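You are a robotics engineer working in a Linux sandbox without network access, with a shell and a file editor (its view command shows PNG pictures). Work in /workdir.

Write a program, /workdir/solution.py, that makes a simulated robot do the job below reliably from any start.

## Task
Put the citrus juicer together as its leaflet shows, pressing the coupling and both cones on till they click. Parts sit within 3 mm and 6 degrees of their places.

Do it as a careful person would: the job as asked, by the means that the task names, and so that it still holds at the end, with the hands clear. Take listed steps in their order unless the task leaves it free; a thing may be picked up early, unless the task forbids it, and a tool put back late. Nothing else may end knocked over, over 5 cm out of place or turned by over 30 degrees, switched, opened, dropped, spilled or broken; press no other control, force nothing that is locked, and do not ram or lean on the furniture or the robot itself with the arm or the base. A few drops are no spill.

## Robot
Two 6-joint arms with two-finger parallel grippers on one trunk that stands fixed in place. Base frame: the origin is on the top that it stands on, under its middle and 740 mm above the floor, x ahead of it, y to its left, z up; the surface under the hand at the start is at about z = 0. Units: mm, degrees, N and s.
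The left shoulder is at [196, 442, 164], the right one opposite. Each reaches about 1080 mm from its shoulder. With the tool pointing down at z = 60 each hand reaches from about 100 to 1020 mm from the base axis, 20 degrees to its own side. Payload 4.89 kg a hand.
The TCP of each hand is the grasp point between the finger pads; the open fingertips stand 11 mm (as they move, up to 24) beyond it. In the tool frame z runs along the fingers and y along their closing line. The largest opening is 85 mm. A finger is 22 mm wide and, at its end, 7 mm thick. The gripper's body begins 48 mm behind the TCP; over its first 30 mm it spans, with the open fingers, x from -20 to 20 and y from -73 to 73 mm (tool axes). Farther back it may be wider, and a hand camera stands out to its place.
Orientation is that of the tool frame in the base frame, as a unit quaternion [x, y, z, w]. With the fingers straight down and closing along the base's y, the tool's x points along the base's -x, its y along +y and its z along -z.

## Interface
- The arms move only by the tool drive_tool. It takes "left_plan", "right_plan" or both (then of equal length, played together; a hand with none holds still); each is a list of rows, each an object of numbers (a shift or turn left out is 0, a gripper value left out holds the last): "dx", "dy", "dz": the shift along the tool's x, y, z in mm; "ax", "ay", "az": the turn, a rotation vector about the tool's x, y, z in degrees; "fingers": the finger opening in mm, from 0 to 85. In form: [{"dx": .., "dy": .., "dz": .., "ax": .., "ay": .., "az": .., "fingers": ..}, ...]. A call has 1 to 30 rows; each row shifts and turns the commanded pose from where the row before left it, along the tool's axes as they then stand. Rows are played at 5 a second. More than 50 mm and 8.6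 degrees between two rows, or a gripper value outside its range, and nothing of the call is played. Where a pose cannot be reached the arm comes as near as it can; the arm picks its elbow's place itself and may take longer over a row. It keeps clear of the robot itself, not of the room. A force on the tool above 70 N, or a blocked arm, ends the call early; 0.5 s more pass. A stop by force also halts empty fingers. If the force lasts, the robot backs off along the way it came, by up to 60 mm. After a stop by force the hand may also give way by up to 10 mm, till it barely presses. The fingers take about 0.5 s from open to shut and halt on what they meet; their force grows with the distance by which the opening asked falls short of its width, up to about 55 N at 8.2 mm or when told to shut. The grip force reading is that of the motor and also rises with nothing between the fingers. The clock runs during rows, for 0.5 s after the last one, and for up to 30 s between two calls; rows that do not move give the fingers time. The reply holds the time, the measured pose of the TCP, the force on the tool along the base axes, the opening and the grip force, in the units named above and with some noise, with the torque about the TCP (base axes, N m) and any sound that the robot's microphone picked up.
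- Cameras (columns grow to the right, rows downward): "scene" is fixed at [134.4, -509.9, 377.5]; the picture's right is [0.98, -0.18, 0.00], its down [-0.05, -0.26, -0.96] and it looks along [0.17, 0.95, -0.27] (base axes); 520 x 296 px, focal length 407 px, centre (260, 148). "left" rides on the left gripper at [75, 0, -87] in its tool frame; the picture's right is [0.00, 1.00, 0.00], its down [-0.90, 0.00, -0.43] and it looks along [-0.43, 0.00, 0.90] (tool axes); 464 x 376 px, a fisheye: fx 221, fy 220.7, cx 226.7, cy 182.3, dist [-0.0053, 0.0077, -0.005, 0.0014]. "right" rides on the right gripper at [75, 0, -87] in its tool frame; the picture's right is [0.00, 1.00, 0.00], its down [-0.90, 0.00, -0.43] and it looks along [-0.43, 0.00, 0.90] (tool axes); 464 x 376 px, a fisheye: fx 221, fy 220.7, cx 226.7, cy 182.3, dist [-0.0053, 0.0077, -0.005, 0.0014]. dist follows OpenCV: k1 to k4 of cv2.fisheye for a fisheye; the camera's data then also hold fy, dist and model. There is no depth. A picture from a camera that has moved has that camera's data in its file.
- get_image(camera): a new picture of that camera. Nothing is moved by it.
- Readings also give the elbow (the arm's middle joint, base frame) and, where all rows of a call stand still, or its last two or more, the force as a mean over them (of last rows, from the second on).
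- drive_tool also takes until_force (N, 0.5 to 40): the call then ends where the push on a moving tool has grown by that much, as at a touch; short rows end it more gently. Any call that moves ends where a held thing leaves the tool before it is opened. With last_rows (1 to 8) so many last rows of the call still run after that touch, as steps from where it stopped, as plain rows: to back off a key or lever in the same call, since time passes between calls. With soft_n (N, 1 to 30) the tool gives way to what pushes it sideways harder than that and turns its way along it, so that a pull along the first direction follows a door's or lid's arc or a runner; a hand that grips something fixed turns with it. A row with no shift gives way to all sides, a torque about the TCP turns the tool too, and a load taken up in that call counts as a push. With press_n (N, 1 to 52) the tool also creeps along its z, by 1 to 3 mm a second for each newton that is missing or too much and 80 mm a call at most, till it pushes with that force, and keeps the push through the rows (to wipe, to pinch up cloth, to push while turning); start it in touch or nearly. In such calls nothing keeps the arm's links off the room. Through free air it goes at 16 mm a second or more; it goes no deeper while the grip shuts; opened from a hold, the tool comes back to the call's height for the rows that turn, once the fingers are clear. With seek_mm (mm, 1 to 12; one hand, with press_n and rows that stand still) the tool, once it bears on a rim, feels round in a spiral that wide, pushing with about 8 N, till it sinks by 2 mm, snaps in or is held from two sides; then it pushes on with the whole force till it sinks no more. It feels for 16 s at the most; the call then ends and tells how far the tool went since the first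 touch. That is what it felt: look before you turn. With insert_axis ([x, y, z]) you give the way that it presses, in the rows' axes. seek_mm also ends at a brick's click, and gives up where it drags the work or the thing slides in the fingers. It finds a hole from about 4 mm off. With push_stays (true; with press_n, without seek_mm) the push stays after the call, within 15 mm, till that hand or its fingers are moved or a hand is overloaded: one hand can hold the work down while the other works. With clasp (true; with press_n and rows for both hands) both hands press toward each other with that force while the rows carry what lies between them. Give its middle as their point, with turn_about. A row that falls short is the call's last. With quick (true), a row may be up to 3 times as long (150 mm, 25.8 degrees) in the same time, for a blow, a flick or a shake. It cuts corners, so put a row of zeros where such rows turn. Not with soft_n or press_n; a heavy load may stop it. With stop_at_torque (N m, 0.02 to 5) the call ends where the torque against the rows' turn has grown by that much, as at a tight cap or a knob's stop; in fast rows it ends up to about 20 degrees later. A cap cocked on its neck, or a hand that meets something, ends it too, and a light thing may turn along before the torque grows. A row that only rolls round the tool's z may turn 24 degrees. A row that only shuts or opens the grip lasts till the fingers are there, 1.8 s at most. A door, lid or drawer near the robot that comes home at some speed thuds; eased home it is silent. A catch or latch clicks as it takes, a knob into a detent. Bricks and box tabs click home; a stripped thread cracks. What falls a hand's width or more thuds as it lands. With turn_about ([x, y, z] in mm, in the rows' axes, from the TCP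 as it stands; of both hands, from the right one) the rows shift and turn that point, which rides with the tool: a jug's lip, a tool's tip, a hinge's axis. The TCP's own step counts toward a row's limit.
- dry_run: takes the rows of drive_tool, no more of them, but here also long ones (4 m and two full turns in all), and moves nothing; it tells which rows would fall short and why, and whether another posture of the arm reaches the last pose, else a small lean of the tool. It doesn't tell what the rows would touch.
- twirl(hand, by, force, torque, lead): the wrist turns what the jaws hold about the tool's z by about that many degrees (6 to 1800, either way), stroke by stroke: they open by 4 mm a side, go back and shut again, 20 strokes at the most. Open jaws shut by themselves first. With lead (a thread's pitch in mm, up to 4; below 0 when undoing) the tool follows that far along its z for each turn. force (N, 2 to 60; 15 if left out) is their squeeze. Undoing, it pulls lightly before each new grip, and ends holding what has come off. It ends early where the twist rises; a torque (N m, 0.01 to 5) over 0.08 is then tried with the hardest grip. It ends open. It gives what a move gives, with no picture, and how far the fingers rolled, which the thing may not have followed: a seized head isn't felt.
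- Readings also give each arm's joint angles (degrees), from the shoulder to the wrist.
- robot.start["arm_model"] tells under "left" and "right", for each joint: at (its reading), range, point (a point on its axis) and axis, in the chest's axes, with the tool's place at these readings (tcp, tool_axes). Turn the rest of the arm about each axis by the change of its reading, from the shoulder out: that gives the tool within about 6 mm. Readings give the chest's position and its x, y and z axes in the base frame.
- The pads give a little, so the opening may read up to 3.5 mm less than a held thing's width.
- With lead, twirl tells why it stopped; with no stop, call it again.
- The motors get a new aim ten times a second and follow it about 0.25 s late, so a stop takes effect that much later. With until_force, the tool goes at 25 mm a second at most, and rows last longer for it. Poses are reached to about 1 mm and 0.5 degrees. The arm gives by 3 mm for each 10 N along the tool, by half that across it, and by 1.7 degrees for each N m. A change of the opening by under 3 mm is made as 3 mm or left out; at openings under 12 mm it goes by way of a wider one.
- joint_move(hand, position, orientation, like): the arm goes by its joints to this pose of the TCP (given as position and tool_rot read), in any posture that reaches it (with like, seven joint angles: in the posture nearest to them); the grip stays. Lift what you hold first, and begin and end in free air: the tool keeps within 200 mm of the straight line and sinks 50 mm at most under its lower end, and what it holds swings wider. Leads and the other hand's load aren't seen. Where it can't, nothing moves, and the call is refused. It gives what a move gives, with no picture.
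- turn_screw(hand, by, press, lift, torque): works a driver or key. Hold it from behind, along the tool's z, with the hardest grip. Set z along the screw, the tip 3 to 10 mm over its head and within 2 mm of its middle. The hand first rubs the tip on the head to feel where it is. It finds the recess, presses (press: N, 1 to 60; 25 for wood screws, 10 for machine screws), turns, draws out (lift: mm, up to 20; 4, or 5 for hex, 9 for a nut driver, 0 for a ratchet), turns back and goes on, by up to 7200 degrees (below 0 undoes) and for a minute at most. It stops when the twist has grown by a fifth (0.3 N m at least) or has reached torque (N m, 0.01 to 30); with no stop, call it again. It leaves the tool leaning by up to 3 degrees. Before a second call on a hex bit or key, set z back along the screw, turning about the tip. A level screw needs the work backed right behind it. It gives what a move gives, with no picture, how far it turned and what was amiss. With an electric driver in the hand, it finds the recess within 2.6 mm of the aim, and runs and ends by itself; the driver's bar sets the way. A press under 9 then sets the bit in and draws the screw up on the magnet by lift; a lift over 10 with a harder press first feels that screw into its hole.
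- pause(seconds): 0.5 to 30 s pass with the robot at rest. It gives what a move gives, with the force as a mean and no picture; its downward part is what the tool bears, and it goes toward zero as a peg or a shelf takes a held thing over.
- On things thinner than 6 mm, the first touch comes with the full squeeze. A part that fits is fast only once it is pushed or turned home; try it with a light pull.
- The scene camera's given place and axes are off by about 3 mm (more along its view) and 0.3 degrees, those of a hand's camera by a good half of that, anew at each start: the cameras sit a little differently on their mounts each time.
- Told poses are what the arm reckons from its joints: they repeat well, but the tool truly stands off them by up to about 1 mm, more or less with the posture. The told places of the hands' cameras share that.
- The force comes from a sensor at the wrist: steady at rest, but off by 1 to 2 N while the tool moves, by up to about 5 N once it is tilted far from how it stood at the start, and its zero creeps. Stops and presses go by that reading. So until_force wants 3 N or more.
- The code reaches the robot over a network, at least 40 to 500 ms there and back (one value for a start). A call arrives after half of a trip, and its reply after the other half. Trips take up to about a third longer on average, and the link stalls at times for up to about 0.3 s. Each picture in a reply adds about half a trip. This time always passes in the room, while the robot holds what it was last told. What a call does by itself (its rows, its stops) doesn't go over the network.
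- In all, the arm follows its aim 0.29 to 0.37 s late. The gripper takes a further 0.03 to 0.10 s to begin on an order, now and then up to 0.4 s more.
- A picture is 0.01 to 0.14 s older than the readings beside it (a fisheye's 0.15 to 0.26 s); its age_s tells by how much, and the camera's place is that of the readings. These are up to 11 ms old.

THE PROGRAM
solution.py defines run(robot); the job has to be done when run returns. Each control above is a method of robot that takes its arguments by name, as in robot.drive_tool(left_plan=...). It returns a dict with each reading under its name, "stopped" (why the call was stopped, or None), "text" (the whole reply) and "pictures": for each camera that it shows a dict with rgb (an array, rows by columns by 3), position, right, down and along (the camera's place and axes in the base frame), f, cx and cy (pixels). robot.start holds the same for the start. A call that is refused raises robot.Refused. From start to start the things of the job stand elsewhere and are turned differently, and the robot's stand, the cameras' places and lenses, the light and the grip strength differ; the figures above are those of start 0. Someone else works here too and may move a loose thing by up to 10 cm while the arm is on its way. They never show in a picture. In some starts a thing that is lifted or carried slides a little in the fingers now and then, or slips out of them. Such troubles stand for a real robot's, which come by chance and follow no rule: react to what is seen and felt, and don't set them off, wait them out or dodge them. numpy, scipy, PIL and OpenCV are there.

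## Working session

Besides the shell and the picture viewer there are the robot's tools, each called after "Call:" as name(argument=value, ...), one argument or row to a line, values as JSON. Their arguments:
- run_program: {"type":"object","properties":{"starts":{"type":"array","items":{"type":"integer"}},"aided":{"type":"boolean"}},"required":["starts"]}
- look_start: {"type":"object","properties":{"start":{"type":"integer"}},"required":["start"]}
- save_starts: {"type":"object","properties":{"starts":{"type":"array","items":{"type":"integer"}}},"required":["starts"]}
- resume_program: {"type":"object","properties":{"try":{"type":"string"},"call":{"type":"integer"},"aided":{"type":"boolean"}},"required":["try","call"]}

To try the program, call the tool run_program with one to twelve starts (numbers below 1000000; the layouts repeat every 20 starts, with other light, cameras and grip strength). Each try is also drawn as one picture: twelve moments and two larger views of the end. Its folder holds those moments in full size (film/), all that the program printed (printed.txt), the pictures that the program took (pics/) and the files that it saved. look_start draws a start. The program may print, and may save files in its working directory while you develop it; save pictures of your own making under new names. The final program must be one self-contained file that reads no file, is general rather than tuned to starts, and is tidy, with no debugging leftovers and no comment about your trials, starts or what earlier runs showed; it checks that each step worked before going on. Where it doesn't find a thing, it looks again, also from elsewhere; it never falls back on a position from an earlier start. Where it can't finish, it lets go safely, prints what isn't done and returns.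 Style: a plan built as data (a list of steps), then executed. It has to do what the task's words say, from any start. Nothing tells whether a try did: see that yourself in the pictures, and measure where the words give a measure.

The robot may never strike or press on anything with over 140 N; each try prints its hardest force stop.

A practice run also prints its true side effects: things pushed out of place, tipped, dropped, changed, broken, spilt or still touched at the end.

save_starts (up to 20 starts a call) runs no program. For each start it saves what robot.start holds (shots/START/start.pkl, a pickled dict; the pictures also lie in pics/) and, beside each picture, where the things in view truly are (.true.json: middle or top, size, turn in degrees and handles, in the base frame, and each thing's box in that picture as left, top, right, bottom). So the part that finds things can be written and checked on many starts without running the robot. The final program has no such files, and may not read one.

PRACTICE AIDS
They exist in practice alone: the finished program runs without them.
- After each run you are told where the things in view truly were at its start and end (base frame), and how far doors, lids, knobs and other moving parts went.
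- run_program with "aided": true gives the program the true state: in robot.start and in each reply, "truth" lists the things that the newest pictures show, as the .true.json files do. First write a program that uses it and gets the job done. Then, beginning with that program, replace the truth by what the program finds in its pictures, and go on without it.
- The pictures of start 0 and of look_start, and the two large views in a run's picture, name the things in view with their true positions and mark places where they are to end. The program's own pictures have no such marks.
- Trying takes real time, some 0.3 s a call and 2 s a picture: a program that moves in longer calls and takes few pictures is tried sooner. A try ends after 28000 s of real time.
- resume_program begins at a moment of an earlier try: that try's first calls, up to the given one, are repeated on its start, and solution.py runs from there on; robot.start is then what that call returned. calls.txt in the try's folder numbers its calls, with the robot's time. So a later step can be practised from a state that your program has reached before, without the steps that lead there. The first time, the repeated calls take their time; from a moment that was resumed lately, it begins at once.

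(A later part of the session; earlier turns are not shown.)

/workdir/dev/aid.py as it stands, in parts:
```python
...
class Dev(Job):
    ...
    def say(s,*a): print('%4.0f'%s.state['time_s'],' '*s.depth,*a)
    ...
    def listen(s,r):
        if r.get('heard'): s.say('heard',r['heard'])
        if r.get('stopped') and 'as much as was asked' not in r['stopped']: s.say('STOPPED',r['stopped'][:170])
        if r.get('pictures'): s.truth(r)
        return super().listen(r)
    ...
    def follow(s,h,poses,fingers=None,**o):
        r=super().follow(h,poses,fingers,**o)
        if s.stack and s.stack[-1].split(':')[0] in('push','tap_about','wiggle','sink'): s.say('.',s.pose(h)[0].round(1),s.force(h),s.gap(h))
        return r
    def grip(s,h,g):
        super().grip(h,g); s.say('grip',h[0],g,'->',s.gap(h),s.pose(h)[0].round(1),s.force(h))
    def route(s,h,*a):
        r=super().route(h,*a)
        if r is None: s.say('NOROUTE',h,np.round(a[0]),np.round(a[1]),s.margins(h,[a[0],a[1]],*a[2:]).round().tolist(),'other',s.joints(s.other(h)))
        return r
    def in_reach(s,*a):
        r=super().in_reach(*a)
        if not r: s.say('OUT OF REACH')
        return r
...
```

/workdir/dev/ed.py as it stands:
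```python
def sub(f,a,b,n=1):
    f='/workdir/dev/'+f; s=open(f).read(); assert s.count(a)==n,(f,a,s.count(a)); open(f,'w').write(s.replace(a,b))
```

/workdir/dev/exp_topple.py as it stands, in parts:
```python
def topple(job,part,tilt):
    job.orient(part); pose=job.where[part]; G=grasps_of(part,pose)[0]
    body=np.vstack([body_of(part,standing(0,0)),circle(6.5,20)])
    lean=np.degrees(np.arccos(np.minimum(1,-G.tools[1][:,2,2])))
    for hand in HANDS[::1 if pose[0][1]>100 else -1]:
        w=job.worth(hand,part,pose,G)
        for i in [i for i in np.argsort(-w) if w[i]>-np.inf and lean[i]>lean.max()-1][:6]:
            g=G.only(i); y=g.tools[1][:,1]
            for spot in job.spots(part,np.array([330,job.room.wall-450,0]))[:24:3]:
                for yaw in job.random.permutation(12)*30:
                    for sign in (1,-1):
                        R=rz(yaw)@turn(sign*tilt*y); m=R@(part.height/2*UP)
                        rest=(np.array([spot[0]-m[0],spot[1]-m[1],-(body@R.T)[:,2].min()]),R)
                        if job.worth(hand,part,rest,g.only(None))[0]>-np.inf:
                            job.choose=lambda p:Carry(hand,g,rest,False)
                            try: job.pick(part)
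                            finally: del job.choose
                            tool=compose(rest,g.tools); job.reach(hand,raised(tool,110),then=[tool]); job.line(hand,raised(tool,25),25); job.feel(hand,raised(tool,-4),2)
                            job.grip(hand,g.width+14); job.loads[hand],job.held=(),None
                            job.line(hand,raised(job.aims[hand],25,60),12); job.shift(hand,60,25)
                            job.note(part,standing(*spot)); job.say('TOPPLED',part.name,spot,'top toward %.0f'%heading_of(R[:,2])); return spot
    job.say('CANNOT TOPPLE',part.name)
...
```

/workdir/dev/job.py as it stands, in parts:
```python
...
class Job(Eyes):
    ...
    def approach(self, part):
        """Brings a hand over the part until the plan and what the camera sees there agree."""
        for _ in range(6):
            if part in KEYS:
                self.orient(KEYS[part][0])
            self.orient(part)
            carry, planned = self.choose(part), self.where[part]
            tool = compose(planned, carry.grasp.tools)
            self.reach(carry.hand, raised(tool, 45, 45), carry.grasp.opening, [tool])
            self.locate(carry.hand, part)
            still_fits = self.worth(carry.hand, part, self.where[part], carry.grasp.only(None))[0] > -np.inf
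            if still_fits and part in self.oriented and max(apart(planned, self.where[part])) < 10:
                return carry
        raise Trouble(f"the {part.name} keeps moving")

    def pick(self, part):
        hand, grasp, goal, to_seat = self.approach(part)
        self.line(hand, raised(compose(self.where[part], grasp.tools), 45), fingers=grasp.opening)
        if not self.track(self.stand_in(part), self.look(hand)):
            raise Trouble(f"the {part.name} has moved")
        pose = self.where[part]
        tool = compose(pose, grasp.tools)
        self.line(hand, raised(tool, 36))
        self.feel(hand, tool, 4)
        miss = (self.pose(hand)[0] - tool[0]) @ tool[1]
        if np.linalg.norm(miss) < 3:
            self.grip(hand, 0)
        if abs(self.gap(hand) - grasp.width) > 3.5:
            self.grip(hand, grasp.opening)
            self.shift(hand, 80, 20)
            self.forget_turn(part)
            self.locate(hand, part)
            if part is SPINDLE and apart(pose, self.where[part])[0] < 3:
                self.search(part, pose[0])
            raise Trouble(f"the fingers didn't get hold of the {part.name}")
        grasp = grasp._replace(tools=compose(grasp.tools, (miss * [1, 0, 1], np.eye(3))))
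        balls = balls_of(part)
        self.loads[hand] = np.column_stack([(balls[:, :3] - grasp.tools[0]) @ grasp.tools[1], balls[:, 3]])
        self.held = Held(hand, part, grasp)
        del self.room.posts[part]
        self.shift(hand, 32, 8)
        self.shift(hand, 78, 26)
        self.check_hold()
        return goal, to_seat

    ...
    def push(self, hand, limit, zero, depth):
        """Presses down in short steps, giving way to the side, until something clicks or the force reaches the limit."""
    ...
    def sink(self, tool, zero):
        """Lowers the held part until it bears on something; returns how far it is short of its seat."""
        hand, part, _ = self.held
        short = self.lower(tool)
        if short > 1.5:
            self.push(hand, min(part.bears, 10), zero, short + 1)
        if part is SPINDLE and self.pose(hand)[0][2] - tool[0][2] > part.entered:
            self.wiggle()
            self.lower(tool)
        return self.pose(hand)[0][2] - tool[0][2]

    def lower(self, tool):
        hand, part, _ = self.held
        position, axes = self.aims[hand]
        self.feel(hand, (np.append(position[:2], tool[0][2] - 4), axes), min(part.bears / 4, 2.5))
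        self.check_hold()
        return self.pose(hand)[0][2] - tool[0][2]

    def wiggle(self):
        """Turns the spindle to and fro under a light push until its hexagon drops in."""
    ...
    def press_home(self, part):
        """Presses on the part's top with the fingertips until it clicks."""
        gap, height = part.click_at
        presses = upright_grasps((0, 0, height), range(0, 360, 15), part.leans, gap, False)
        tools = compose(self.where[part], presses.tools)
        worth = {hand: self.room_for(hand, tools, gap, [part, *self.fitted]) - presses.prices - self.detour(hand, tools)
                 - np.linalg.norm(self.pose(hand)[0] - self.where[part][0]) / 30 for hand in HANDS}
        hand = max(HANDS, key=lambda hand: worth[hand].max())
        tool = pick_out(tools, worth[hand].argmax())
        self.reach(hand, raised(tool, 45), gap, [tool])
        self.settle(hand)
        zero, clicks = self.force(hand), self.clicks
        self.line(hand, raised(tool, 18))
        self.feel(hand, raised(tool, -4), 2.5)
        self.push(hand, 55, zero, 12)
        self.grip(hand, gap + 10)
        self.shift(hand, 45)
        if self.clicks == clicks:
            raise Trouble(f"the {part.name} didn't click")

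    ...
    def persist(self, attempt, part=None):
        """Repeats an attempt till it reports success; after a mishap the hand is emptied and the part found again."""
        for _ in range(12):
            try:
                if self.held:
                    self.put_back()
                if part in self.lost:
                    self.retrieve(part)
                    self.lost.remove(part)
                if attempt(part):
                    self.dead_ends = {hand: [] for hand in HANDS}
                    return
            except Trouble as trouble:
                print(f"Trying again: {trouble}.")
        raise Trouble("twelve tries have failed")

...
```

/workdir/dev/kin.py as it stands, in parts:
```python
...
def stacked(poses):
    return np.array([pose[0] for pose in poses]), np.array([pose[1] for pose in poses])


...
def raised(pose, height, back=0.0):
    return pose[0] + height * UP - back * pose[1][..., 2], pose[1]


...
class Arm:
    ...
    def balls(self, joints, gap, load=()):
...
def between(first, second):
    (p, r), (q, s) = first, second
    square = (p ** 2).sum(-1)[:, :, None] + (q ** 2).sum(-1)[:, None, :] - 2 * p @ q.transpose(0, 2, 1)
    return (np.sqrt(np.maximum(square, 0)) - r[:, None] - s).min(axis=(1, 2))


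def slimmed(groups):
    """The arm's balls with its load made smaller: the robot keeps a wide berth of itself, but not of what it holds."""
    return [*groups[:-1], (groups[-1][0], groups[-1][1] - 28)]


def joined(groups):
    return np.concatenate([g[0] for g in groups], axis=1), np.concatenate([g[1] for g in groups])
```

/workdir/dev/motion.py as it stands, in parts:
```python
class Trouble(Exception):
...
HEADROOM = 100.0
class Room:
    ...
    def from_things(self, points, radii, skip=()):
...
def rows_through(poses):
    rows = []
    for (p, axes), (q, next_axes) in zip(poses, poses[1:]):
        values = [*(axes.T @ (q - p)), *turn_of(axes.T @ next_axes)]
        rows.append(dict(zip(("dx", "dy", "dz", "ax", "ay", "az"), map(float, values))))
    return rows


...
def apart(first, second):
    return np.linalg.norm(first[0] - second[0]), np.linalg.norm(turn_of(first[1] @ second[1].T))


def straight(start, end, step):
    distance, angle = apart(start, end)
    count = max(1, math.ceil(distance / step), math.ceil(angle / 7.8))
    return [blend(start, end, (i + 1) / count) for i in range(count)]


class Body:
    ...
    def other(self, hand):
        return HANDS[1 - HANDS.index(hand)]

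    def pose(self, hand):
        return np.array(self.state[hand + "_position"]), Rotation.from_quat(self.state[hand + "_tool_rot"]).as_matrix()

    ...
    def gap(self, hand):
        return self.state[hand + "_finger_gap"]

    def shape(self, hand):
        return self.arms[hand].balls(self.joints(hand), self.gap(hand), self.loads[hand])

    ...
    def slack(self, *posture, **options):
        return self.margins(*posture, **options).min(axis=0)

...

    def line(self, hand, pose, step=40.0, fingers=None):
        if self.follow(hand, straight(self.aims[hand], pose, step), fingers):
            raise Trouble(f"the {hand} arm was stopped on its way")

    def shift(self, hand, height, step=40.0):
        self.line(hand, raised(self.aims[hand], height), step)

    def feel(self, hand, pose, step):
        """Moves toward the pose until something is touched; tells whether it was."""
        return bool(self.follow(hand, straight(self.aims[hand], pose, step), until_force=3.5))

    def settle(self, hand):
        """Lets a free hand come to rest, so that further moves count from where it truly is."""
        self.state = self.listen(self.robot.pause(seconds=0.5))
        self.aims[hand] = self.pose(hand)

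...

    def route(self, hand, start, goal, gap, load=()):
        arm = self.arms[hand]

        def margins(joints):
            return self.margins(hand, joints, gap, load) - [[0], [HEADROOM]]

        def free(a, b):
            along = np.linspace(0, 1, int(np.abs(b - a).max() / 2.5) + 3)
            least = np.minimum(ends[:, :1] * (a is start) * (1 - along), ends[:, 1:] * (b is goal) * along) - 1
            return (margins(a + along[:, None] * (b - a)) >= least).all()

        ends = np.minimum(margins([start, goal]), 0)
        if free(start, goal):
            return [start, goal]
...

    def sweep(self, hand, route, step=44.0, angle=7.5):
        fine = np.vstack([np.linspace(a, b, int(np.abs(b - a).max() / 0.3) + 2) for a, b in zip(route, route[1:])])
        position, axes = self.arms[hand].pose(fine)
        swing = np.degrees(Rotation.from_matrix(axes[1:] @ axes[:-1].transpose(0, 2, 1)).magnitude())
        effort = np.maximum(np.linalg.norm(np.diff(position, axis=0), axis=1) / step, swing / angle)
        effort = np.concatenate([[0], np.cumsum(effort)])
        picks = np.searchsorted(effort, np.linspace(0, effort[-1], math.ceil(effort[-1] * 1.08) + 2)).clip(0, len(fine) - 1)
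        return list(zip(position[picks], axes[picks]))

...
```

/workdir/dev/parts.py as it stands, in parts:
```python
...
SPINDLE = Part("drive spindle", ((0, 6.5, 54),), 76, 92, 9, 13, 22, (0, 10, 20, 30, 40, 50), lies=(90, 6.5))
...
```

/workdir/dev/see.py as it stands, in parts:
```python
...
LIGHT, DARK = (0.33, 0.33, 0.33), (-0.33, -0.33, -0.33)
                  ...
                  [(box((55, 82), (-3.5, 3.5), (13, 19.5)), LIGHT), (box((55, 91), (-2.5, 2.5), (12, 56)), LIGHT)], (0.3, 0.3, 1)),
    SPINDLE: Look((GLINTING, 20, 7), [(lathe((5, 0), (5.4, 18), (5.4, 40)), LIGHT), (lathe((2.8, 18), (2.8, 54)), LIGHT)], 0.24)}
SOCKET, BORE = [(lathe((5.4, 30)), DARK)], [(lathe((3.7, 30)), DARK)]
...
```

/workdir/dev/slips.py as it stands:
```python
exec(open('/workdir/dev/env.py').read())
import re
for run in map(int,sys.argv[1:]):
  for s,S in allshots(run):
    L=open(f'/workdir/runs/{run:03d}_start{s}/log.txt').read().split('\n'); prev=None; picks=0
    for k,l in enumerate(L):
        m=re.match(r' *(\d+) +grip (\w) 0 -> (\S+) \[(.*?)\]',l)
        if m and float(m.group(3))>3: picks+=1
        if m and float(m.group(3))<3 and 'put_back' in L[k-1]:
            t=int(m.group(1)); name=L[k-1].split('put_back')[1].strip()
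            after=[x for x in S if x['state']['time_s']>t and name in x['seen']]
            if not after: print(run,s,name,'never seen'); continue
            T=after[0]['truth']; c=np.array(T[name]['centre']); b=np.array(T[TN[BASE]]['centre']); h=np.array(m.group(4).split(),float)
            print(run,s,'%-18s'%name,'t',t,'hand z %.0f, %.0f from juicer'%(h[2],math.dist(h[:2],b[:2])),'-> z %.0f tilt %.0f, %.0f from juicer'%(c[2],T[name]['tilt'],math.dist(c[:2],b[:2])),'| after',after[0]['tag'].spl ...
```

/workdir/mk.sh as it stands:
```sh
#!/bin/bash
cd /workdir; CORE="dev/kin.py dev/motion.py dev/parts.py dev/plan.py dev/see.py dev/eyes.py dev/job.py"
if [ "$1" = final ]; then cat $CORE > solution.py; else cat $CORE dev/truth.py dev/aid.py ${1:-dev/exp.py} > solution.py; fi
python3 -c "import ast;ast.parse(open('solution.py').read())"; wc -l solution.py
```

```bash
cd /workdir && python3 - <<'E'
exec(open('/workdir/dev/ed.py').read())
sub('motion.py','''    def line(self, hand, pose, step=40.0, fingers=None):
        if self.follow(hand, straight(self.aims[hand], pose, step), fingers):
            raise Trouble(f"the {hand} arm was stopped on its way")
''','''    def line(self, hand, pose, step=40.0, fingers=None):
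        """Moves straight to the pose; on the way down, slowly and ready to stop at a touch."""
        guard = {"until_force": 12} if pose[0][2] < self.aims[hand][0][2] - 5 else {}
        if self.follow(hand, straight(self.aims[hand], pose, step), fingers, **guard):
            self.give_up(hand, pose)

    def give_up(self, hand, pose):
        if "left the tool" not in str(self.state["stopped"]):
            self.dead_ends[hand].append(self.arms[hand].joints(*pose))
        raise Trouble(f"the {hand} arm didn't get through")
''')
sub('motion.py','''    def route(self, hand, start, goal, gap, load=()):
        arm = self.arms[hand]

        def margins(joints):
            return self.margins(hand, joints, gap, load) - [[0], [HEADROOM]]
''','''    def spread(self, hand, gap):
        """Sets the opening of empty fingers, from higher up where they would brush against something."""
        for _ in range(3):
            shapes = [self.arms[hand].balls(self.joints(hand), opening)[-2] for opening in np.linspace(self.gap(hand), gap, 5)]
            if self.room.from_things(*joined(shapes))[0] > 2:
                break
            self.shift(hand, 25)
        if abs(self.gap(hand) - gap) > 1:
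            self.grip(hand, gap)

    def route(self, hand, start, goal):
        arm = self.arms[hand]

        def margins(joints):
            return self.margins(hand, joints, self.gap(hand), self.loads[hand]) - [[0], [HEADROOM]]
''')
sub('motion.py','''        effort = np.maximum(np.linalg.norm(np.diff(position, axis=0), axis=1) / step, swing / angle)
''','''        drop = -np.diff(position[:, 2]) * (position[1:, 2] < 230)
        effort = np.maximum.reduce([np.linalg.norm(np.diff(position, axis=0), axis=1) / step, swing / angle, drop / sinking])
''')
sub('motion.py','def sweep(self, hand, route, step=44.0, angle=7.5):','def sweep(self, hand, route, step=44.0, angle=7.5, sinking=12.0):')
s=open('/workdir/dev/motion.py').read()
a=s.index('    def in_reach(')
s=s[:a]+'''    def in_reach(self, hand, poses):
        if len(poses) > 31:
            poses = [poses[i] for i in np.linspace(0, len(poses) - 1, 31).round().astype(int)]
        rows = rows_through([self.pose(hand)] + poses[1:])
        return "fall short" not in self.listen(self.robot.dry_run(**{hand + "_plan": rows}))["text"]

    def travel_to(self, hand, goal):
        for _ in range(3):
            route = self.route(hand, self.joints(hand), goal)
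            if route is None:
                break
            poses = self.sweep(hand, route)
            if not self.in_reach(hand, poses):
                continue
            if self.follow(hand, straight(self.aims[hand], poses[1], 46) + poses[2:]):
                self.give_up(hand, poses[-1])
            if apart(self.pose(hand), poses[-1])[0] > 4:
                self.settle(hand)
            if apart(self.pose(hand), poses[-1])[0] > 15:
                self.give_up(hand, poses[-1])
            return True
        return False

    def make_room(self, hand, joints):
        idle = self.other(hand)
        worker = joined(slimmed(self.arms[hand].balls(joints, self.gap(hand), self.loads[hand])[1:]))
        rests = np.array([[heading, lift, 55 - lift, 55, 90, 0] for heading in range(-60, 91, 15) for lift in (-12, 0)], float)
        rests = rests[(self.slack(idle, rests, 85) > 5) & (rests[:, 0] > self.cutoffs[idle])]
        shapes = joined(self.arms[idle].balls(rests, 85))
        room = np.array([between(worker, (points[None], shapes[1])).min() for points in shapes[0]])
        wanted = np.clip(room.max(initial=0) - 15, 42, 110)
        if between(worker, joined(self.shape(idle))).min() > wanted and self.joints(idle)[0] > self.cutoffs[idle]:
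            return True
        order = np.argsort(-np.minimum(room, 200) + 0.1 * np.abs(rests[:, 0]))
        return any(self.travel_to(idle, rests[i]) for i in order[:4] if room[i] > 40)

    def travel(self, hand, pose, then=()):
        """Takes the hand to the pose, with the other arm out of the way of that one and of those that follow."""
        joints = self.arms[hand].joints(*stacked([pose, *then]))
        if self.make_room(hand, joints) and self.travel_to(hand, joints[0]):
            return True
        way = np.vstack([np.linspace(self.joints(hand), joints[0], 8)[1:], joints])
        return self.make_room(hand, way) and self.travel_to(hand, joints[0])

    def reach(self, hand, pose, then=()):
        if not self.travel(hand, pose, then):
            self.give_up(hand, pose)
'''
open('/workdir/dev/motion.py','w').write(s)
sub('job.py','''            self.reach(carry.hand, raised(tool, 45, 45), carry.grasp.opening, [tool])
''','''            self.spread(carry.hand, carry.grasp.opening)
            self.reach(carry.hand, raised(tool, 45, 45), [tool])
''')
sub('job.py','''grasp.tools), 45), fingers=grasp.opening)''','''grasp.tools), 45))''')
sub('job.py','''        self.reach(hand, raised(tool, 45), gap, [tool])
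''','''        self.spread(hand, gap)
        self.reach(hand, raised(tool, 45), [tool])
''')
sub('job.py','then=[tool]','[tool]',2)
sub('job.py','for _ in range(12):','for _ in range(16):')
sub('job.py','"twelve tries have failed"','"all tries have failed"')
sub('see.py','(2.8, 54)), LIGHT)], 0.24)','(2.8, 54)), LIGHT)], 0.2)')
sub('aid.py','''    def route(s,h,*a):
        r=super().route(h,*a)
        if r is None: s.say('NOROUTE',h,np.round(a[0]),np.round(a[1]),s.margins(h,[a[0],a[1]],*a[2:]).round().tolist()''','''    def route(s,h,*a):
        r=super().route(h,*a)
        if r is None: s.say('NOROUTE',h,np.round(a[0]),np.round(a[1]),s.margins(h,[a[0],a[1]],s.gap(h),s.loads[h]).round().tolist()''')
sub('exp_topple.py','then=[tool]','[tool]')
E
python3 dev/lg.py 28 15 205 245 . | cut -c1-150 | tail -42; grep -n "grip . 0" runs/028_start1[58]/log.txt | cut -c1-140 | grep -E " 3[0-9]\.[0-9] \["
```

```text
===== 15
205 track spindle T 0.42 at [201. 210.2 6.5] yaw 17 lying ERR [1. -1.8 0. ] yaw -88 tilt 90
208 track spindle T 0.38 at [200.8 211.5 6.5] yaw 16 lying ERR [0.8 -0.5 0. ] yaw -89 tilt 90
213 grip r 0 -> 12.9 [212.5 214.6 27. ] [1.6 0.5 0.8]
216 insert spindle
221 track base T 0.56 at [321.3 111.2 37. ] yaw -98 ERR [-0.7 -0.8 0. ] yaw -2
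228 . [313. 93.3 130.5] [1.1 0.3 -0.7] 12.9
228 push
229 . [312.7 93.4 129.7] [2.4 0. 2. ] 12.9
230 . [313.2 93.2 129.1] [2. -0.3 3.8] 12.9
231 . [313.1 93.1 129. ] [1.2 -0.6 7.1] 12.9
232 . [313.1 93.1 128.9] [0.9 0. 9.1] 12.9
233 . [313.1 93.1 128.9] [2.1 -0.7 0.6] 12.9
233 wiggle
234 . [314.3 92.3 128.9] [2.3 -0.9 5. ] 12.9
235 . [316. 91.5 129.2] [1.6 0.2 5.7] 12.9
236 . [312.7 92.8 128.9] [0.8 -0.3 4.6] 12.9
237 . [311.5 93.8 127.5] [2.1 -0.4 -0.5] 12.9
239 . [311.3 93.8 122.1] [0.9 -0.8 -0.5] 12.9
239 sink short 7.0
239 Trying again: the spindle didn't go in.
241 put_back spindle
242 grip r 0 -> 12.9 [310.8 93.7 165.4] [0.6 -0.4 -0.6]
242 set_down spindle
runs/028_start15/log.txt:161: 316    grip l 0 -> 30.0 [417.  421.6  45.4] [-0.7 -0.7  0.8]
runs/028_start15/log.txt:218: 477    grip r 0 -> 33.7 [213.8 -53.5  34.1] [ 0.2 -1.   1.1]
runs/028_start15/log.txt:243: 552    grip r 0 -> 33.7 [124.2 130.   33.7] [ 1.5 -1.5  4.7]
runs/028_start15/log.txt:282: 666   grip r 0 -> 35.9 [480.5  74.9  27.3] [ 0.4 -0.2  0.2]
runs/028_start15/log.txt:321: 796    grip r 0 -> 35.5 [196.9 214.9  26.2] [1.1 0.4 0.3]
runs/028_start18/log.txt:187: 385    grip r 0 -> 30.1 [400.2 153.1  45.2] [-0.4 -0.1  0. ]
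runs/028_start18/log.txt:259: 571    grip r 0 -> 33.1 [406.2 115.8  34.3] [ 1.4 -1.2  3.3]
runs/028_start18/log.txt:284: 628    grip r 0 -> 33.7 [ 470.5 -124.4   33.2] [-3.   1.1 -0.5]
runs/028_start18/log.txt:314: 714    grip l 0 -> 32.8 [ 462.4 -153.7   36.2] [ 0.2 -0.9  5. ]
runs/028_start18/log.txt:334: 776    grip l 0 -> 32.8 [ 439.  -125.9   34.6] [ 0.5 -1.1  3.4]
runs/028_start18/log.txt:374: 903    grip r 0 -> 35.6 [263.8  10.1  25.7] [-0.4 -0.2  0.3]
```

```bash
cd /workdir && python3 - <<'E'
exec(open('/workdir/dev/ed.py').read())
sub('job.py','''        hand, part, _ = self.held
        short = self.lower(tool)
        if short > 1.5:
            self.push(hand, min(part.bears, 10), zero, short + 1)
        if part is SPINDLE and self.pose(hand)[0][2] - tool[0][2] > part.entered:
            self.wiggle()
            self.lower(tool)
        return self.pose(hand)[0][2] - tool[0][2]
''','''        hand, part, _ = self.held
        for may_wiggle in (part is SPINDLE, False):
            if (short := self.lower(tool)) > 1.5:
                self.push(hand, min(part.bears, 10), zero, short + 1)
            short = self.pose(hand)[0][2] - tool[0][2]
            if not may_wiggle or short < part.entered:
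                return short
            self.wiggle()
''')
E
./mk.sh
```

```text
1707 solution.py
```

Call:
run_program(
  starts=[9,13,16,19,101,102,105,117],
  aided=true,
)

```text
start 9: the program ran to its end; ended at 1009 s after 690 calls; force stops 0; side effects: none; picture: runs/029_start9/film.png
truly, at the start (base frame, mm): juicer motor base middle [355.0, 537.0, 37.0], turned 37.0 degrees; drive spindle middle [304.0, 688.0, 31.0], turned -105.0 degrees; juice pitcher middle [124.0, 799.0, 30.0], turned 176.0 degrees; pulp basket middle [418.0, 356.0, 13.0], turned -91.0 degrees; pulp control ring middle [410.0, 214.0, 12.0], turned 8.0 degrees; dust cover middle [416.0, 923.0, 32.0], turned -156.0 degrees; drive coupling middle [216.0, 364.0, 11.0], turned -118.0 degrees; lime cone middle [227.0, 443.0, 17.0], turned -28.0 degrees; lemon cone middle [207.0, 618.0, 23.0], turned -160.0 degrees; stand post middle [276.0, 3.0, 51.0], turned -90.0 degrees; glass vase middle [361.0, -55.0, 50.0], turned -90.0 degrees; glass vase middle [441.0, -55.0, 50.0], turned -90.0 degrees; brass thumb nut middle [326.0, 75.0, 8.0], turned -90.0 degrees; stand post middle [276.0, -53.0, 51.0], turned -90.0 degrees; brass thumb nut middle [271.0, 75.0, 8.0], turned -90.0 degrees; post holder middle [276.0, -25.0, 10.0], turned -90.0 degrees
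truly, at the end (base frame, mm): juicer motor base middle [355.0, 537.0, 37.0], turned 37.0 degrees; juice pitcher middle [363.0, 543.0, 92.0], turned 36.0 degrees; pulp basket middle [356.0, 537.0, 119.0], turned -91.0 degrees; pulp control ring middle [356.0, 537.0, 121.0], turned 36.0 degrees; dust cover middle [356.0, 537.0, 157.0], turned -156.0 degrees; lemon cone middle [356.0, 537.0, 142.0], turned -159.0 degrees; spindle holder middle [304.0, 688.0, 9.0], turned -105.0 degrees; citrus juicer leaflet middle [638.0, 543.0, 133.0], turned -90.0 degrees

start 13: the program ran to its end; ended at 663 s after 423 calls; force stops 0; side effects: none; picture: runs/029_start13/film.png
truly, at the start (base frame, mm): juicer motor base middle [410.0, 100.0, 37.0], turned 78.0 degrees; drive spindle middle [263.0, 168.0, 31.0], turned -77.0 degrees; juice pitcher middle [409.0, 310.0, 30.0], turned 8.0 degrees; pulp basket middle [452.0, -113.0, 13.0], turned -87.0 degrees; pulp control ring middle [233.0, -225.0, 12.0], turned 55.0 degrees; dust cover middle [581.0, 425.0, 32.0], turned 174.0 degrees; drive coupling middle [298.0, -27.0, 11.0], turned 138.0 degrees; lime cone middle [227.0, -58.0, 17.0], turned 89.0 degrees; lemon cone middle [214.0, 58.0, 23.0], turned 63.0 degrees; citrus juicer leaflet middle [640.0, 100.0, 133.0], turned -90.0 degrees
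truly, at the end (base frame, mm): juicer motor base middle [410.0, 100.0, 37.0], turned 78.0 degrees; juice pitcher middle [412.0, 108.0, 92.0], turned 79.0 degrees; pulp basket middle [411.0, 99.0, 119.0], turned -84.0 degrees; pulp control ring middle [411.0, 99.0, 121.0], turned 78.0 degrees; dust cover middle [410.0, 98.0, 157.0], turned 178.0 degrees; lemon cone middle [410.0, 100.0, 142.0], turned 92.0 degrees; citrus juicer leaflet middle [640.0, 100.0, 133.0], turned -90.0 degrees; spindle holder middle [263.0, 168.0, 9.0], turned -77.0 degrees

start 16: the program ran to its end; ended at 642 s after 388 calls; force stops 0; side effects: none; picture: runs/029_start16/film.png
truly, at the start (base frame, mm): juicer motor base middle [402.0, 395.0, 37.0], turned 64.0 degrees; drive spindle middle [259.0, 546.0, 31.0], turned -83.0 degrees; juice pitcher middle [435.0, 566.0, 30.0], turned -10.0 degrees; pulp basket middle [441.0, 194.0, 13.0], turned -89.0 degrees; pulp control ring middle [272.0, 116.0, 12.0], turned -82.0 degrees; dust cover middle [334.0, 759.0, 32.0], turned -105.0 degrees; drive coupling middle [259.0, 327.0, 11.0], turned -89.0 degrees; lime cone middle [152.0, 289.0, 17.0], turned -48.0 degrees; lemon cone middle [208.0, 414.0, 23.0], turned -17.0 degrees; spindle holder middle [259.0, 546.0, 9.0], turned -83.0 degrees; brass thumb nut middle [326.0, -125.0, 8.0], turned -90.0 degrees; brass thumb nut middle [271.0, -125.0, 8.0], turned -90.0 degrees; stand post middle [276.0, -197.0, 51.0], turned -90.0 degrees; glass vase middle [361.0, -255.0, 50.0], turned -90.0 degrees; glass vase middle [441.0, -255.0, 50.0], turned -90.0 degrees; stand post middle [276.0, -253.0, 51.0], turned -90.0 degrees
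truly, at the end (base frame, mm): juicer motor base middle [402.0, 395.0, 37.0], turned 64.0 degrees; juice pitcher middle [407.0, 405.0, 92.0], turned 68.0 degrees; pulp basket middle [403.0, 396.0, 119.0], turned -82.0 degrees; pulp control ring middle [404.0, 397.0, 121.0], turned 64.0 degrees; dust cover middle [404.0, 397.0, 157.0], turned -105.0 degrees; lemon cone middle [403.0, 396.0, 142.0], turned -78.0 degrees; citrus juicer leaflet middle [642.0, 390.0, 133.0], turned -90.0 degrees; spindle holder middle [259.0, 546.0, 9.0], turned -83.0 degrees

start 19: the program ran to its end; ended at 736 s after 510 calls; force stops 0; side effects: none; picture: runs/029_start19/film.png
truly, at the start (base frame, mm): juicer motor base middle [333.0, 503.0, 37.0], turned -85.0 degrees; drive spindle middle [143.0, 577.0, 31.0], turned -72.0 degrees; juice pitcher middle [356.0, 668.0, 30.0], turned -179.0 degrees; pulp basket middle [267.0, 267.0, 13.0], turned -101.0 degrees; pulp control ring middle [255.0, 106.0, 12.0], turned -120.0 degrees; dust cover middle [335.0, 863.0, 32.0], turned 103.0 degrees; drive coupling middle [463.0, 540.0, 11.0], turned 136.0 degrees; lime cone middle [228.0, 447.0, 17.0], turned 80.0 degrees; lemon cone middle [192.0, 721.0, 23.0], turned -6.0 degrees; glass vase middle [391.0, -155.0, 50.0], turned -90.0 degrees; brass thumb nut middle [276.0, -25.0, 8.0], turned -90.0 degrees; glass vase middle [311.0, -155.0, 50.0], turned -90.0 degrees; spindle holder middle [143.0, 577.0, 9.0], turned -72.0 degrees; glass vase middle [444.0, -230.0, 50.0], turned -90.0 degrees; stand post middle [226.0, -97.0, 51.0], turned -90.0 degrees; brass thumb nut middle [221.0, -25.0, 8.0], turned -90.0 degrees
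truly, at the end (base frame, mm): juicer motor base middle [332.0, 502.0, 37.0], turned -85.0 degrees; juice pitcher middle [333.0, 493.0, 92.0], turned -84.0 degrees; pulp basket middle [332.0, 503.0, 119.0], turned -101.0 degrees; pulp control ring middle [332.0, 502.0, 121.0], turned -84.0 degrees; dust cover middle [332.0, 502.0, 157.0], turned 108.0 degrees; lemon cone middle [332.0, 503.0, 142.0], turned -6.0 degrees; citrus juicer leaflet middle [598.0, 434.0, 133.0], turned -91.0 degrees; spindle holder middle [143.0, 577.0, 9.0], turned -72.0 degrees

start 101: the program ran to its end; ended at 528 s after 369 calls; force stops 0; side effects: none; picture: runs/029_start101/film.png
truly, at the start (base frame, mm): juicer motor base middle [408.0, 129.0, 37.0], turned 104.0 degrees; drive spindle middle [244.0, 199.0, 31.0], turned -72.0 degrees; juice pitcher middle [443.0, 290.0, 30.0], turned 1.0 degrees; pulp basket middle [413.0, -54.0, 13.0], turned 8.0 degrees; pulp control ring middle [209.0, -155.0, 12.0], turned 42.0 degrees; dust cover middle [402.0, 461.0, 32.0], turned 153.0 degrees; drive coupling middle [166.0, 206.0, 11.0], turned -88.0 degrees; lime cone middle [289.0, 21.0, 17.0], turned -62.0 degrees; lemon cone middle [253.0, 400.0, 23.0], turned -73.0 degrees; citrus juicer leaflet middle [640.0, 100.0, 133.0], turned -90.0 degrees; spindle holder middle [244.0, 199.0, 9.0], turned -72.0 degrees
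truly, at the end (base frame, mm): juice pitcher middle [407.0, 138.0, 92.0], turned 103.0 degrees; pulp basket middle [409.0, 130.0, 119.0], turned 8.0 degrees; pulp control ring middle [410.0, 130.0, 121.0], turned 101.0 degrees; dust cover middle [409.0, 131.0, 157.0], turned 153.0 degrees; lime cone middle [409.0, 129.0, 133.0], turned -108.0 degrees; lemon cone middle [409.0, 129.0, 142.0], turned -73.0 degrees; spindle holder middle [244.0, 199.0, 9.0], turned -72.0 degrees; citrus juicer leaflet middle [640.0, 100.0, 133.0], turned -90.0 degrees

start 102: the program ran to its end; ended at 619 s after 392 calls; force stops 0; side effects: none; picture: runs/029_start102/film.png
truly, at the start (base frame, mm): juicer motor base middle [395.0, 46.0, 37.0], turned -57.0 degrees; drive spindle middle [241.0, 240.0, 31.0], turned -100.0 degrees; juice pitcher middle [434.0, 260.0, 30.0], turned 26.0 degrees; pulp basket middle [455.0, -156.0, 13.0], turned -85.0 degrees; pulp control ring middle [282.0, -314.0, 12.0], turned -114.0 degrees; dust cover middle [248.0, 412.0, 32.0], turned 83.0 degrees; drive coupling middle [137.0, -71.0, 11.0], turned -155.0 degrees; lime cone middle [141.0, 34.0, 17.0], turned -126.0 degrees; lemon cone middle [264.0, 124.0, 23.0], turned 92.0 degrees; citrus juicer leaflet middle [640.0, 100.0, 133.0], turned -90.0 degrees; spindle holder middle [241.0, 240.0, 9.0], turned -100.0 degrees; brass thumb nut middle [326.0, -425.0, 8.0], turned -90.0 degrees
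truly, at the end (base frame, mm): juicer motor base middle [395.0, 46.0, 37.0], turned -57.0 degrees; juice pitcher middle [401.0, 37.0, 92.0], turned -56.0 degrees; pulp basket middle [395.0, 45.0, 119.0], turned -86.0 degrees; pulp control ring middle [395.0, 44.0, 121.0], turned -56.0 degrees; dust cover middle [395.0, 46.0, 157.0], turned 83.0 degrees; lime cone middle [395.0, 46.0, 133.0], turned -81.0 degrees; lemon cone middle [395.0, 46.0, 142.0], turned 77.0 degrees; citrus juicer leaflet middle [640.0, 100.0, 133.0], turned -90.0 degrees; spindle holder middle [241.0, 240.0, 9.0], turned -100.0 degrees

start 105: the program ran to its end; ended at 682 s after 437 calls; force stops 0; side effects: none; picture: runs/029_start105/film.png
truly, at the start (base frame, mm): juicer motor base middle [371.0, 539.0, 37.0], turned -5.0 degrees; drive spindle middle [211.0, 554.0, 31.0], turned -103.0 degrees; juice pitcher middle [423.0, 716.0, 30.0], turned -22.0 degrees; pulp basket middle [386.0, 322.0, 13.0], turned -91.0 degrees; pulp control ring middle [232.0, 344.0, 12.0], turned 138.0 degrees; dust cover middle [393.0, 898.0, 32.0], turned 7.0 degrees; drive coupling middle [273.0, 459.0, 11.0], turned 49.0 degrees; lime cone middle [492.0, 559.0, 17.0], turned -107.0 degrees; lemon cone middle [143.0, 673.0, 23.0], turned 28.0 degrees; glass vase middle [441.0, -105.0, 50.0], turned -90.0 degrees; glass vase middle [361.0, -105.0, 50.0], turned -90.0 degrees; glass vase middle [494.0, -180.0, 50.0], turned -90.0 degrees; brass thumb nut middle [326.0, 25.0, 8.0], turned -90.0 degrees; stand post middle [276.0, -47.0, 51.0], turned -90.0 degrees; stand post middle [276.0, -103.0, 51.0], turned -90.0 degrees; brass thumb nut middle [271.0, 25.0, 8.0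], turned -90.0 degrees
truly, at the end (base frame, mm): juicer motor base middle [371.0, 539.0, 37.0], turned -5.0 degrees; juice pitcher middle [380.0, 539.0, 92.0], turned -6.0 degrees; pulp basket middle [372.0, 540.0, 119.0], turned -92.0 degrees; pulp control ring middle [372.0, 540.0, 121.0], turned -6.0 degrees; dust cover middle [372.0, 540.0, 157.0], turned 7.0 degrees; lemon cone middle [371.0, 539.0, 142.0], turned 46.0 degrees; citrus juicer leaflet middle [640.0, 550.0, 133.0], turned -90.0 degrees; spindle holder middle [211.0, 554.0, 9.0], turned -103.0 degrees

start 117: the program ran to its end; ended at 1371 s after 803 calls; force stops 0; side effects: none; picture: runs/029_start117/film.png
truly, at the start (base frame, mm): juicer motor base middle [408.0, 391.0, 37.0], turned 45.0 degrees; drive spindle middle [274.0, 549.0, 31.0], turned -87.0 degrees; juice pitcher middle [438.0, 620.0, 30.0], turned 5.0 degrees; pulp basket middle [449.0, 212.0, 13.0], turned -75.0 degrees; pulp control ring middle [265.0, 116.0, 12.0], turned -163.0 degrees; dust cover middle [136.0, 600.0, 32.0], turned 14.0 degrees; drive coupling middle [174.0, 366.0, 11.0], turned -150.0 degrees; lime cone middle [198.0, 243.0, 17.0], turned -19.0 degrees; lemon cone middle [276.0, 366.0, 23.0], turned 88.0 degrees; spindle holder middle [274.0, 549.0, 9.0], turned -87.0 degrees; brass thumb nut middle [326.0, -125.0, 8.0], turned -90.0 degrees; stand post middle [276.0, -197.0, 51.0], turned -90.0 degrees; brass thumb nut middle [271.0, -125.0, 8.0], turned -90.0 degrees; glass vase middle [361.0, -255.0, 50.0], turned -90.0 degrees; glass vase middle [441.0, -255.0, 50.0], turned -90.0 degrees; stand post middle [276.0, -253.0, 51.0], turned -90.0 degrees
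truly, at the end (base frame, mm): juicer motor base middle [401.0, 390.0, 37.0], turned 51.0 degrees; juice pitcher middle [395.0, 398.0, 92.0], turned 122.0 degrees; pulp basket middle [401.0, 390.0, 119.0], turned -103.0 degrees; pulp control ring middle [400.0, 390.0, 121.0], turned 122.0 degrees; dust cover middle [400.0, 391.0, 157.0], turned 11.0 degrees; lemon cone middle [400.0, 390.0, 142.0], turned 158.0 degrees; citrus juicer leaflet middle [640.0, 400.0, 133.0], turned -90.0 degrees; spindle holder middle [274.0, 549.0, 9.0], turned -87.0 degrees
```

```bash
cd /workdir && python3 dev/lg.py 29 117,9,16 | cut -c1-2200; python3 dev/slips.py 29
```

```text
===== 117
gather | track base T 0.38 at [408. 388. 37.] yaw 28 ERR [-0. -3. 0.] yaw -17 | track base T 0.44 at [408. 388. 37.] yaw 44 ERR [-0. -3. 0.] yaw -1 | 
53 COUPLING: | l stage [333. 278. 11.] L40 | set_down coupling | r L45 | s5.5 | heard snap | 
180 SPINDLE: | l L0 | s0.8 | 
254 PITCHER: | l L0 | s31.2 | tap_about | s1.5 | 
317 BASKET: | l L0 | 
   342 STOPPED stopped in row 4 (left hand): the held thing left the tool | 
   342 Trying again: the left arm didn't get through. | put_back basket | retrieve basket | track basket F 0.11 at [408.1 390.7 119. ] yaw 0 ERR [-29.9 -6.3 -20. ] yaw 89 tilt 8 | find basket F at [408.1 390.7 119. ] yaw 0 ERR [-29.9 -6.3 -20. ] yaw 89 tilt 8 | track basket F 0.05 at [408.1 390.7 119. ] yaw 0 ERR [-29.9 -6.3 -20. ] yaw 89 tilt 8 | find basket F at [408.1 390.7 119. ] yaw 0 ERR [-29.9 -6.3 -20. ] yaw 89 tilt 8 | track basket F 0.05 at [408.1 390.7 119. ] yaw 0 ERR [-29.9 -6.3 -20. ] yaw 89 tilt 8 | find basket F at [408.1 390.7 119. ] yaw 0 ERR [-29.9 -6.3 -20. ] yaw 89 tilt 8 | search basket | find basket F at [408.1 390.7 119. ] yaw 0 ERR [-29.9 -6.3 -20. ] yaw 90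 tilt 8 | find basket F at [408.1 390.7 119. ] yaw 0 ERR [-40.9 -0.3 -18. ] yaw 72 tilt 8 | find basket T at [476.4 516. 13. ] yaw 0 ERR [0.4 -1. 0. ] yaw 77 | l L0 | 
   399 STOPPED stopped in row 4 (left hand): the held thing left the tool | 
   399 Trying again: the left arm didn't get through. | put_back basket | retrieve basket | search basket | find basket T at [436.6 508.3 13. ] yaw 0 ERR [0.6 0.3 0. ] yaw 104 | l L0 | s10.4 | tap_about | s0.3 | 
490 RING: | l L0 | 
   540 STOPPED stopped in row 3 (left hand): the held thing left the tool | 
   540 Trying again: the left arm didn't get through. | put_back ring | retrieve ring | track ring F 0.07 at [400.1 389. 120.5] yaw 122 ERR [-86.9 75. 117.5] yaw 99 tilt 166 | find ring T at [488.1 313.7 3. ] yaw 5 lying ERR [1.1 -0.3 0. ] yaw -18 tilt 166 | examine ring | find ring T at [486.4 313.8 3. ] yaw 19 lying ERR [-0.6 -0.2 0. ] yaw -4 tilt 166 | r stage [409. 208. 14.] L11 | set_down ring | retrieve ring | search ring | find ring T at [413.7 216.8 3. ] yaw 53 lying ERR [0.7 -0.2 -0. ] yaw 3 tilt 166 | examine ring | find ring T at [413.1 216.7 3. ] yaw 50 lying ERR [0.1 -0.3 0. ] yaw -0 tilt 166 | l stage [394. 238. 43.] L31 | set_down ring | retrieve ring | search ring | heard thud | find ring T at [311.6 138.2 3. ] yaw -122 lying ERR [-0.4 -0.8 0. ] yaw -16 tilt 166 | examine ring | find ring T at [311.9 139.3 3. ] yaw -108 lying ERR [-0.1 0.3 0. ] yaw -2 tilt 166 | r stage [292. 166. 43.] L31 | set_down ring | retrieve ring | search ring | find ring T at [298.3 162.6 3. ] yaw 180 lying ERR [0.3 -0.4 0. ] yaw 5 tilt 166 | examine ring | find ring T at [298.1 163.4 3. ] yaw 175 lying ERR [0.1 0.4 0. ] yaw 0 tilt 166 | l stage [304. 178. 43.] L31 | set_down ring | retrieve ring | search ring | heard thud | find ring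 T at [328.1 257.3 3. ] yaw 169 lying ERR [0.1 -0.7 0. ] yaw 9 tilt 166 | examine ring | find ring T at [328.2 258.3 3. ] yaw 167 lying ERR [0.2 0.3 -0. ] yaw 7 tilt 166 | r stage [378. 226. 43.] L41 | set_down ring | retrieve ring | search ring | find ring T at [344.7 208.1 11.5] yaw -162 ERR [-1.3 -0.9 -0. ] yaw -1 | examine ring | find ring T at [345.7 209. 11.5] yaw -162 ERR [-0.3 0. -0. ] yaw -1 | l L0 | s0.1 | 
1080 LIME: | r L10 | s14.7 | tap_about | s2.3 | press_home lime | heard snap | 
1192 LEMON: | r L10 | s1.2 | press_home lemon | heard snap | 
1286 COVER: | l L10 | s5.4 | slide 4.2 | tap_about | s1.1 | DONE | cpu 73
===== 9
gather | track base T 0.28 at [354. 534.4 37. ] yaw 38 ERR [-1. -2.6 0. ] yaw 1 | 
54 COUPLING: | r L45 | 
   94 STOPPED stopped in row 3 (right hand): the held thing left the tool | 
   94 Trying again: the right arm didn't get through. | put_back coupling | retrieve coupling | search coupling | find coupling T at [211.9 362.4 15. ] yaw 0 ERR [-0.1 -1.6 0. ] yaw -50 | l L30 | s10.0 | 
   156 Trying again: the coupling didn't go in. | put_back coupling | set_down coupling | l L15 | s11.9 | tap_about | s10.4 | 
   308 Trying again: the coupling didn't go in. | put_back coupling | set_down coupling | l L15 | s7.6 | heard snap | 
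382 SPINDLE: | l L0 | s0.7 | 
437 PITCHER: | l L0 | s32.4 | tap_about | s2.6 | 
   567 Trying again: the pitcher sits askew. | l L0 | s35.2 | tap_about | s5.4 | 
   651 Trying again: the pitcher didn't go in. | put_back pitcher | set_down pitcher | l L0 | s26.1 | tap_about | s0.2 | 
718 BASKET: | l L0 | s9.7 | tap_about | s0.1 | 
774 RING: | l L0 | 
   792 STOPPED stopped in row 3 (left hand): the held thing left the tool | 
   792 Trying again: the left arm didn't get through. | put_back ring | retrieve ring | search ring | find ring T at [413.8 216.4 11.5] yaw 8 ERR [-0.2 -0.6 -0. ] yaw -1 | examine ring | find ring T at [413.7 217. 11.5] yaw 8 ERR [-0.3 0. -0. ] yaw -1 | l L0 | s0.0 | 
868 LIME: | l L30 | track lime F 0.08 at [225.6 440.8 17. ] yaw 0 ERR [-92.4 17.8 0. ] yaw 27 | find lime T at [318.8 423.1 17. ] yaw 0 ERR [0.8 0.1 0. ] yaw 27 | l L10 | s1.2 | heard snap | 
921 LEMON: | l L10 | s1.3 | heard snap | 
966 COVER: | l L0 | s1.2 | DONE | cpu 26
===== 16
gather | 
57 COUPLING: | r L45 | s7.0 | heard snap | 
160 SPINDLE: | l L10 | s0.1 | 
212 PITCHER: | l L0 | s0.3 | 
264 BASKET: | l L0 | s0.1 | 
314 RING: | l L0 | s0.1 | 
376 LIME: | r L10 | s1.5 | heard snap | 
457 LEMON: | r L10 | s2.0 | press_home lemon | heard snap | 
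555 COVER: | l L0 | track cover F 0.14 at [333.6 759.3 32. ] yaw 0 ERR [28.6 41.3 0. ] yaw 105 | find cover T at [304.7 717.1 32. ] yaw 0 ERR [-0.3 -0.9 0. ] yaw 105 | 
   592 Trying again: the fingers didn't get hold of the cover. | l L0 | s1.2 | DONE | cpu 13
29 117 pulp basket        t 346 hand z 202, 1 from juicer -> z 139 tilt 8, 31 from juicer | after fit:basket insert pulp basket
29 117 pulp basket        t 402 hand z 137, 142 from juicer -> z 13 tilt 0, 120 from juicer | after fit:basket pick pulp basket
29 117 pulp control ring  t 544 hand z 227, 34 from juicer -> z 3 tilt 166, 115 from juicer | after fit:ring insert pulp control ring
29 19 pulp basket        t 397 hand z 47, 245 from juicer -> z 13 tilt 0, 243 from juicer | after fit:basket pick pulp basket
29 9 drive coupling     t 97 hand z 135, 239 from juicer -> z 15 tilt 0, 224 from juicer | after fit:coupling pick drive coupling
29 9 pulp control ring  t 794 hand z 149, 330 from juicer -> z 12 tilt 0, 325 from juicer | after fit:ring pick pulp control ring
```

```bash
cd /workdir && python3 dev/lg.py 29 9 437 720 f | cut -c1-150; python3 dev/lg.py 29 9 600 652 . | cut -c1-150 | tail -30
```

```text
===== 9
437 track base T 0.76 at [355. 536.5 37. ] yaw 38 ERR [0. -0.5 0. ] yaw 1
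437 fit pitcher
437 pick pitcher
449 track pitcher T 0.44 at [133.2 799.3 30. ] yaw -82 ERR [-0.2 1. 0. ] yaw 102
454 track pitcher T 0.48 at [133.6 799.5 30. ] yaw 108 ERR [0.2 1.2 0. ] yaw -68
460 track pitcher T 0.42 at [134.2 797.6 30. ] yaw -78 ERR [0.8 -0.7 0. ] yaw 106
463 track pitcher T 0.54 at [134.2 798.1 30. ] yaw 176 ERR [0.8 -0.2 0. ] yaw 0
473 track pitcher T 0.57 at [133. 797.5 30. ] yaw 176 ERR [-0.4 -0.9 0. ] yaw 0
473 choose left seat lean 0 w 30
475 grip l 44 -> 44.5 [130.1 871.4 102.3] [-0.3 -0.4 -0.5]
478 track pitcher T 0.52 at [133.5 798.1 30. ] yaw 176 ERR [0.1 -0.2 0. ] yaw 0
482 track pitcher T 0.5 at [133.1 798.3 30. ] yaw 176 ERR [-0.3 -0.1 0. ] yaw 0
488 grip l 0 -> 30.1 [133.2 798.5 45.3] [-0.6 0.3 3.1]
490 insert pitcher
497 track base T 0.71 at [354.6 536.2 37. ] yaw 38 ERR [-0.4 -0.8 0. ] yaw 1
507 push
511 sink short 32.4
511 tap_about
556 push
561 sink short 2.6
562 grip l 38 -> 38.7 [354.7 538.1 109.9] [-0.1 0.1 0.1]
564 check_seat pitcher
567 track pitcher T 0.39 at [354.4 537.1 92. ] yaw 34 ERR [-0.9 -0.5 0. ] yaw -1
567 Trying again: the pitcher sits askew.
567 pick pitcher
567 choose left seat lean 0 w 30
569 grip l 44 -> 43.5 [334.3 599. 172.6] [0.4 0. -0.1]
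572 track pitcher T 0.19 at [355. 537.4 92. ] yaw 36 ERR [-0.3 -0.2 0. ] yaw 1
575 track pitcher T 0.18 at [355. 538. 92.] yaw 36 ERR [-0.3 0.4 0. ] yaw 1
581 grip l 0 -> 30.1 [355.4 538. 106.9] [-0.4 -0.1 0.1]
584 insert pitcher
588 track base T 0.69 at [355.2 536.2 37. ] yaw 38 ERR [0.2 -0.8 0. ] yaw 1
598 push
601 sink short 35.2
601 tap_about
646 push
651 sink short 5.4
651 Trying again: the pitcher didn't go in.
654 put_back pitcher
655 grip l 0 -> 30.1 [355.2 537.2 209.9] [-0.2 0.5 -1.8]
655 set_down pitcher
669 grip l 38 -> 38.7 [199.3 840. 49.8] [-0.2 0. 0.1]
670 pick pitcher
670 choose left seat lean 0 w 30
672 grip l 44 -> 43.5 [199.3 839.9 94.4] [-0.3 -0.1 -0.5]
674 track pitcher T 0.54 at [199.5 839.5 30. ] yaw 0 ERR [-0.1 -0.5 0. ] yaw 0
678 track pitcher T 0.55 at [199.3 840.3 30. ] yaw 2 ERR [-0.3 0.3 0. ] yaw 2
684 grip l 0 -> 30.1 [199.8 841. 44.8] [-0.4 0.6 0.2]
687 insert pitcher
691 track base T 0.67 at [354.8 536.4 37. ] yaw 38 ERR [-0.2 -0.6 0. ] yaw 1
701 push
705 sink short 26.1
705 tap_about
711 sink short 0.2
712 grip l 38 -> 38.7 [354.6 538.1 106.8] [0. 0. 0.1]
714 check_seat pitcher
718 track pitcher T 0.42 at [355. 537. 92.] yaw 36 ERR [-0.4 -0.5 0. ] yaw 0
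718 fit basket
718 pick basket
718 choose left seat lean 0 w 22
720 grip l 36 -> 35.5 [392.1 581.2 177.1] [-0.4 0.5 0. ]
601 sink short 35.2
601 tap_about
603 . [354.9 536.3 142.1] [-0.4 -0.2 2.6] 30.1
605 . [355.7 535.6 142.1] [-0.5 -0.5 3.1] 30.1
607 . [356.2 536.5 142.1] [-0.2 -0.6 3.1] 30.1
609 . [354.8 535.9 142.1] [-0.3 -0.6 2.7] 30.1
612 . [356.6 535.8 142.2] [-1.2 -0.1 2.8] 30.1
614 . [355.2 537.4 142.1] [-0.4 -0.2 1. ] 30.1
616 . [354.9 535. 142.1] [-0.5 -0.7 2.5] 30.1
618 . [356.5 536.6 142.2] [-0.4 -0.6 2.5] 30.1
620 . [354.3 536.8 142. ] [-0.7 -0.7 2.2] 30.1
622 . [355.9 534.2 142. ] [-0.6 -0.6 2.4] 30.1
625 . [355.7 537.7 142. ] [-0.5 -0.5 2.5] 30.1
627 . [353.9 534.9 142.3] [-0.6 -0.6 2.5] 30.1
629 . [356.9 535.4 142. ] [-0.7 -0.7 2.5] 30.1
631 . [354. 537. 142.] [-0.5 -0.3 0.5] 30.1
633 . [355. 534.1 142.1] [-0.7 -1. 2.2] 30.1
636 . [356.7 537.3 142. ] [-1. -1. 2.7] 30.1
638 . [353.1 536.1 142. ] [0.3 -0.3 1.2] 30.1
640 . [356.7 534.7 142.2] [0. 0. 1.3] 30.1
642 . [355.4 538.3 140.8] [0.1 0.3 -0.9] 30.1
646 . [355.3 538. 112.6] [0.1 -0.4 -0.9] 30.1
646 push
647 . [355.4 537.9 112.3] [0.1 -0.5 1.3] 30.1
648 . [355.3 537.7 112.1] [-0.2 -1.9 4.4] 30.1
648 . [355.3 537.6 111.9] [-1. -1.3 6.1] 30.1
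650 . [355.3 537.7 111.8] [-0.8 0.7 10.4] 30.1
651 . [355.2 537.6 112.3] [-0.1 0. -1.1] 30.1
651 sink short 5.4
651 Trying again: the pitcher didn't go in.
```

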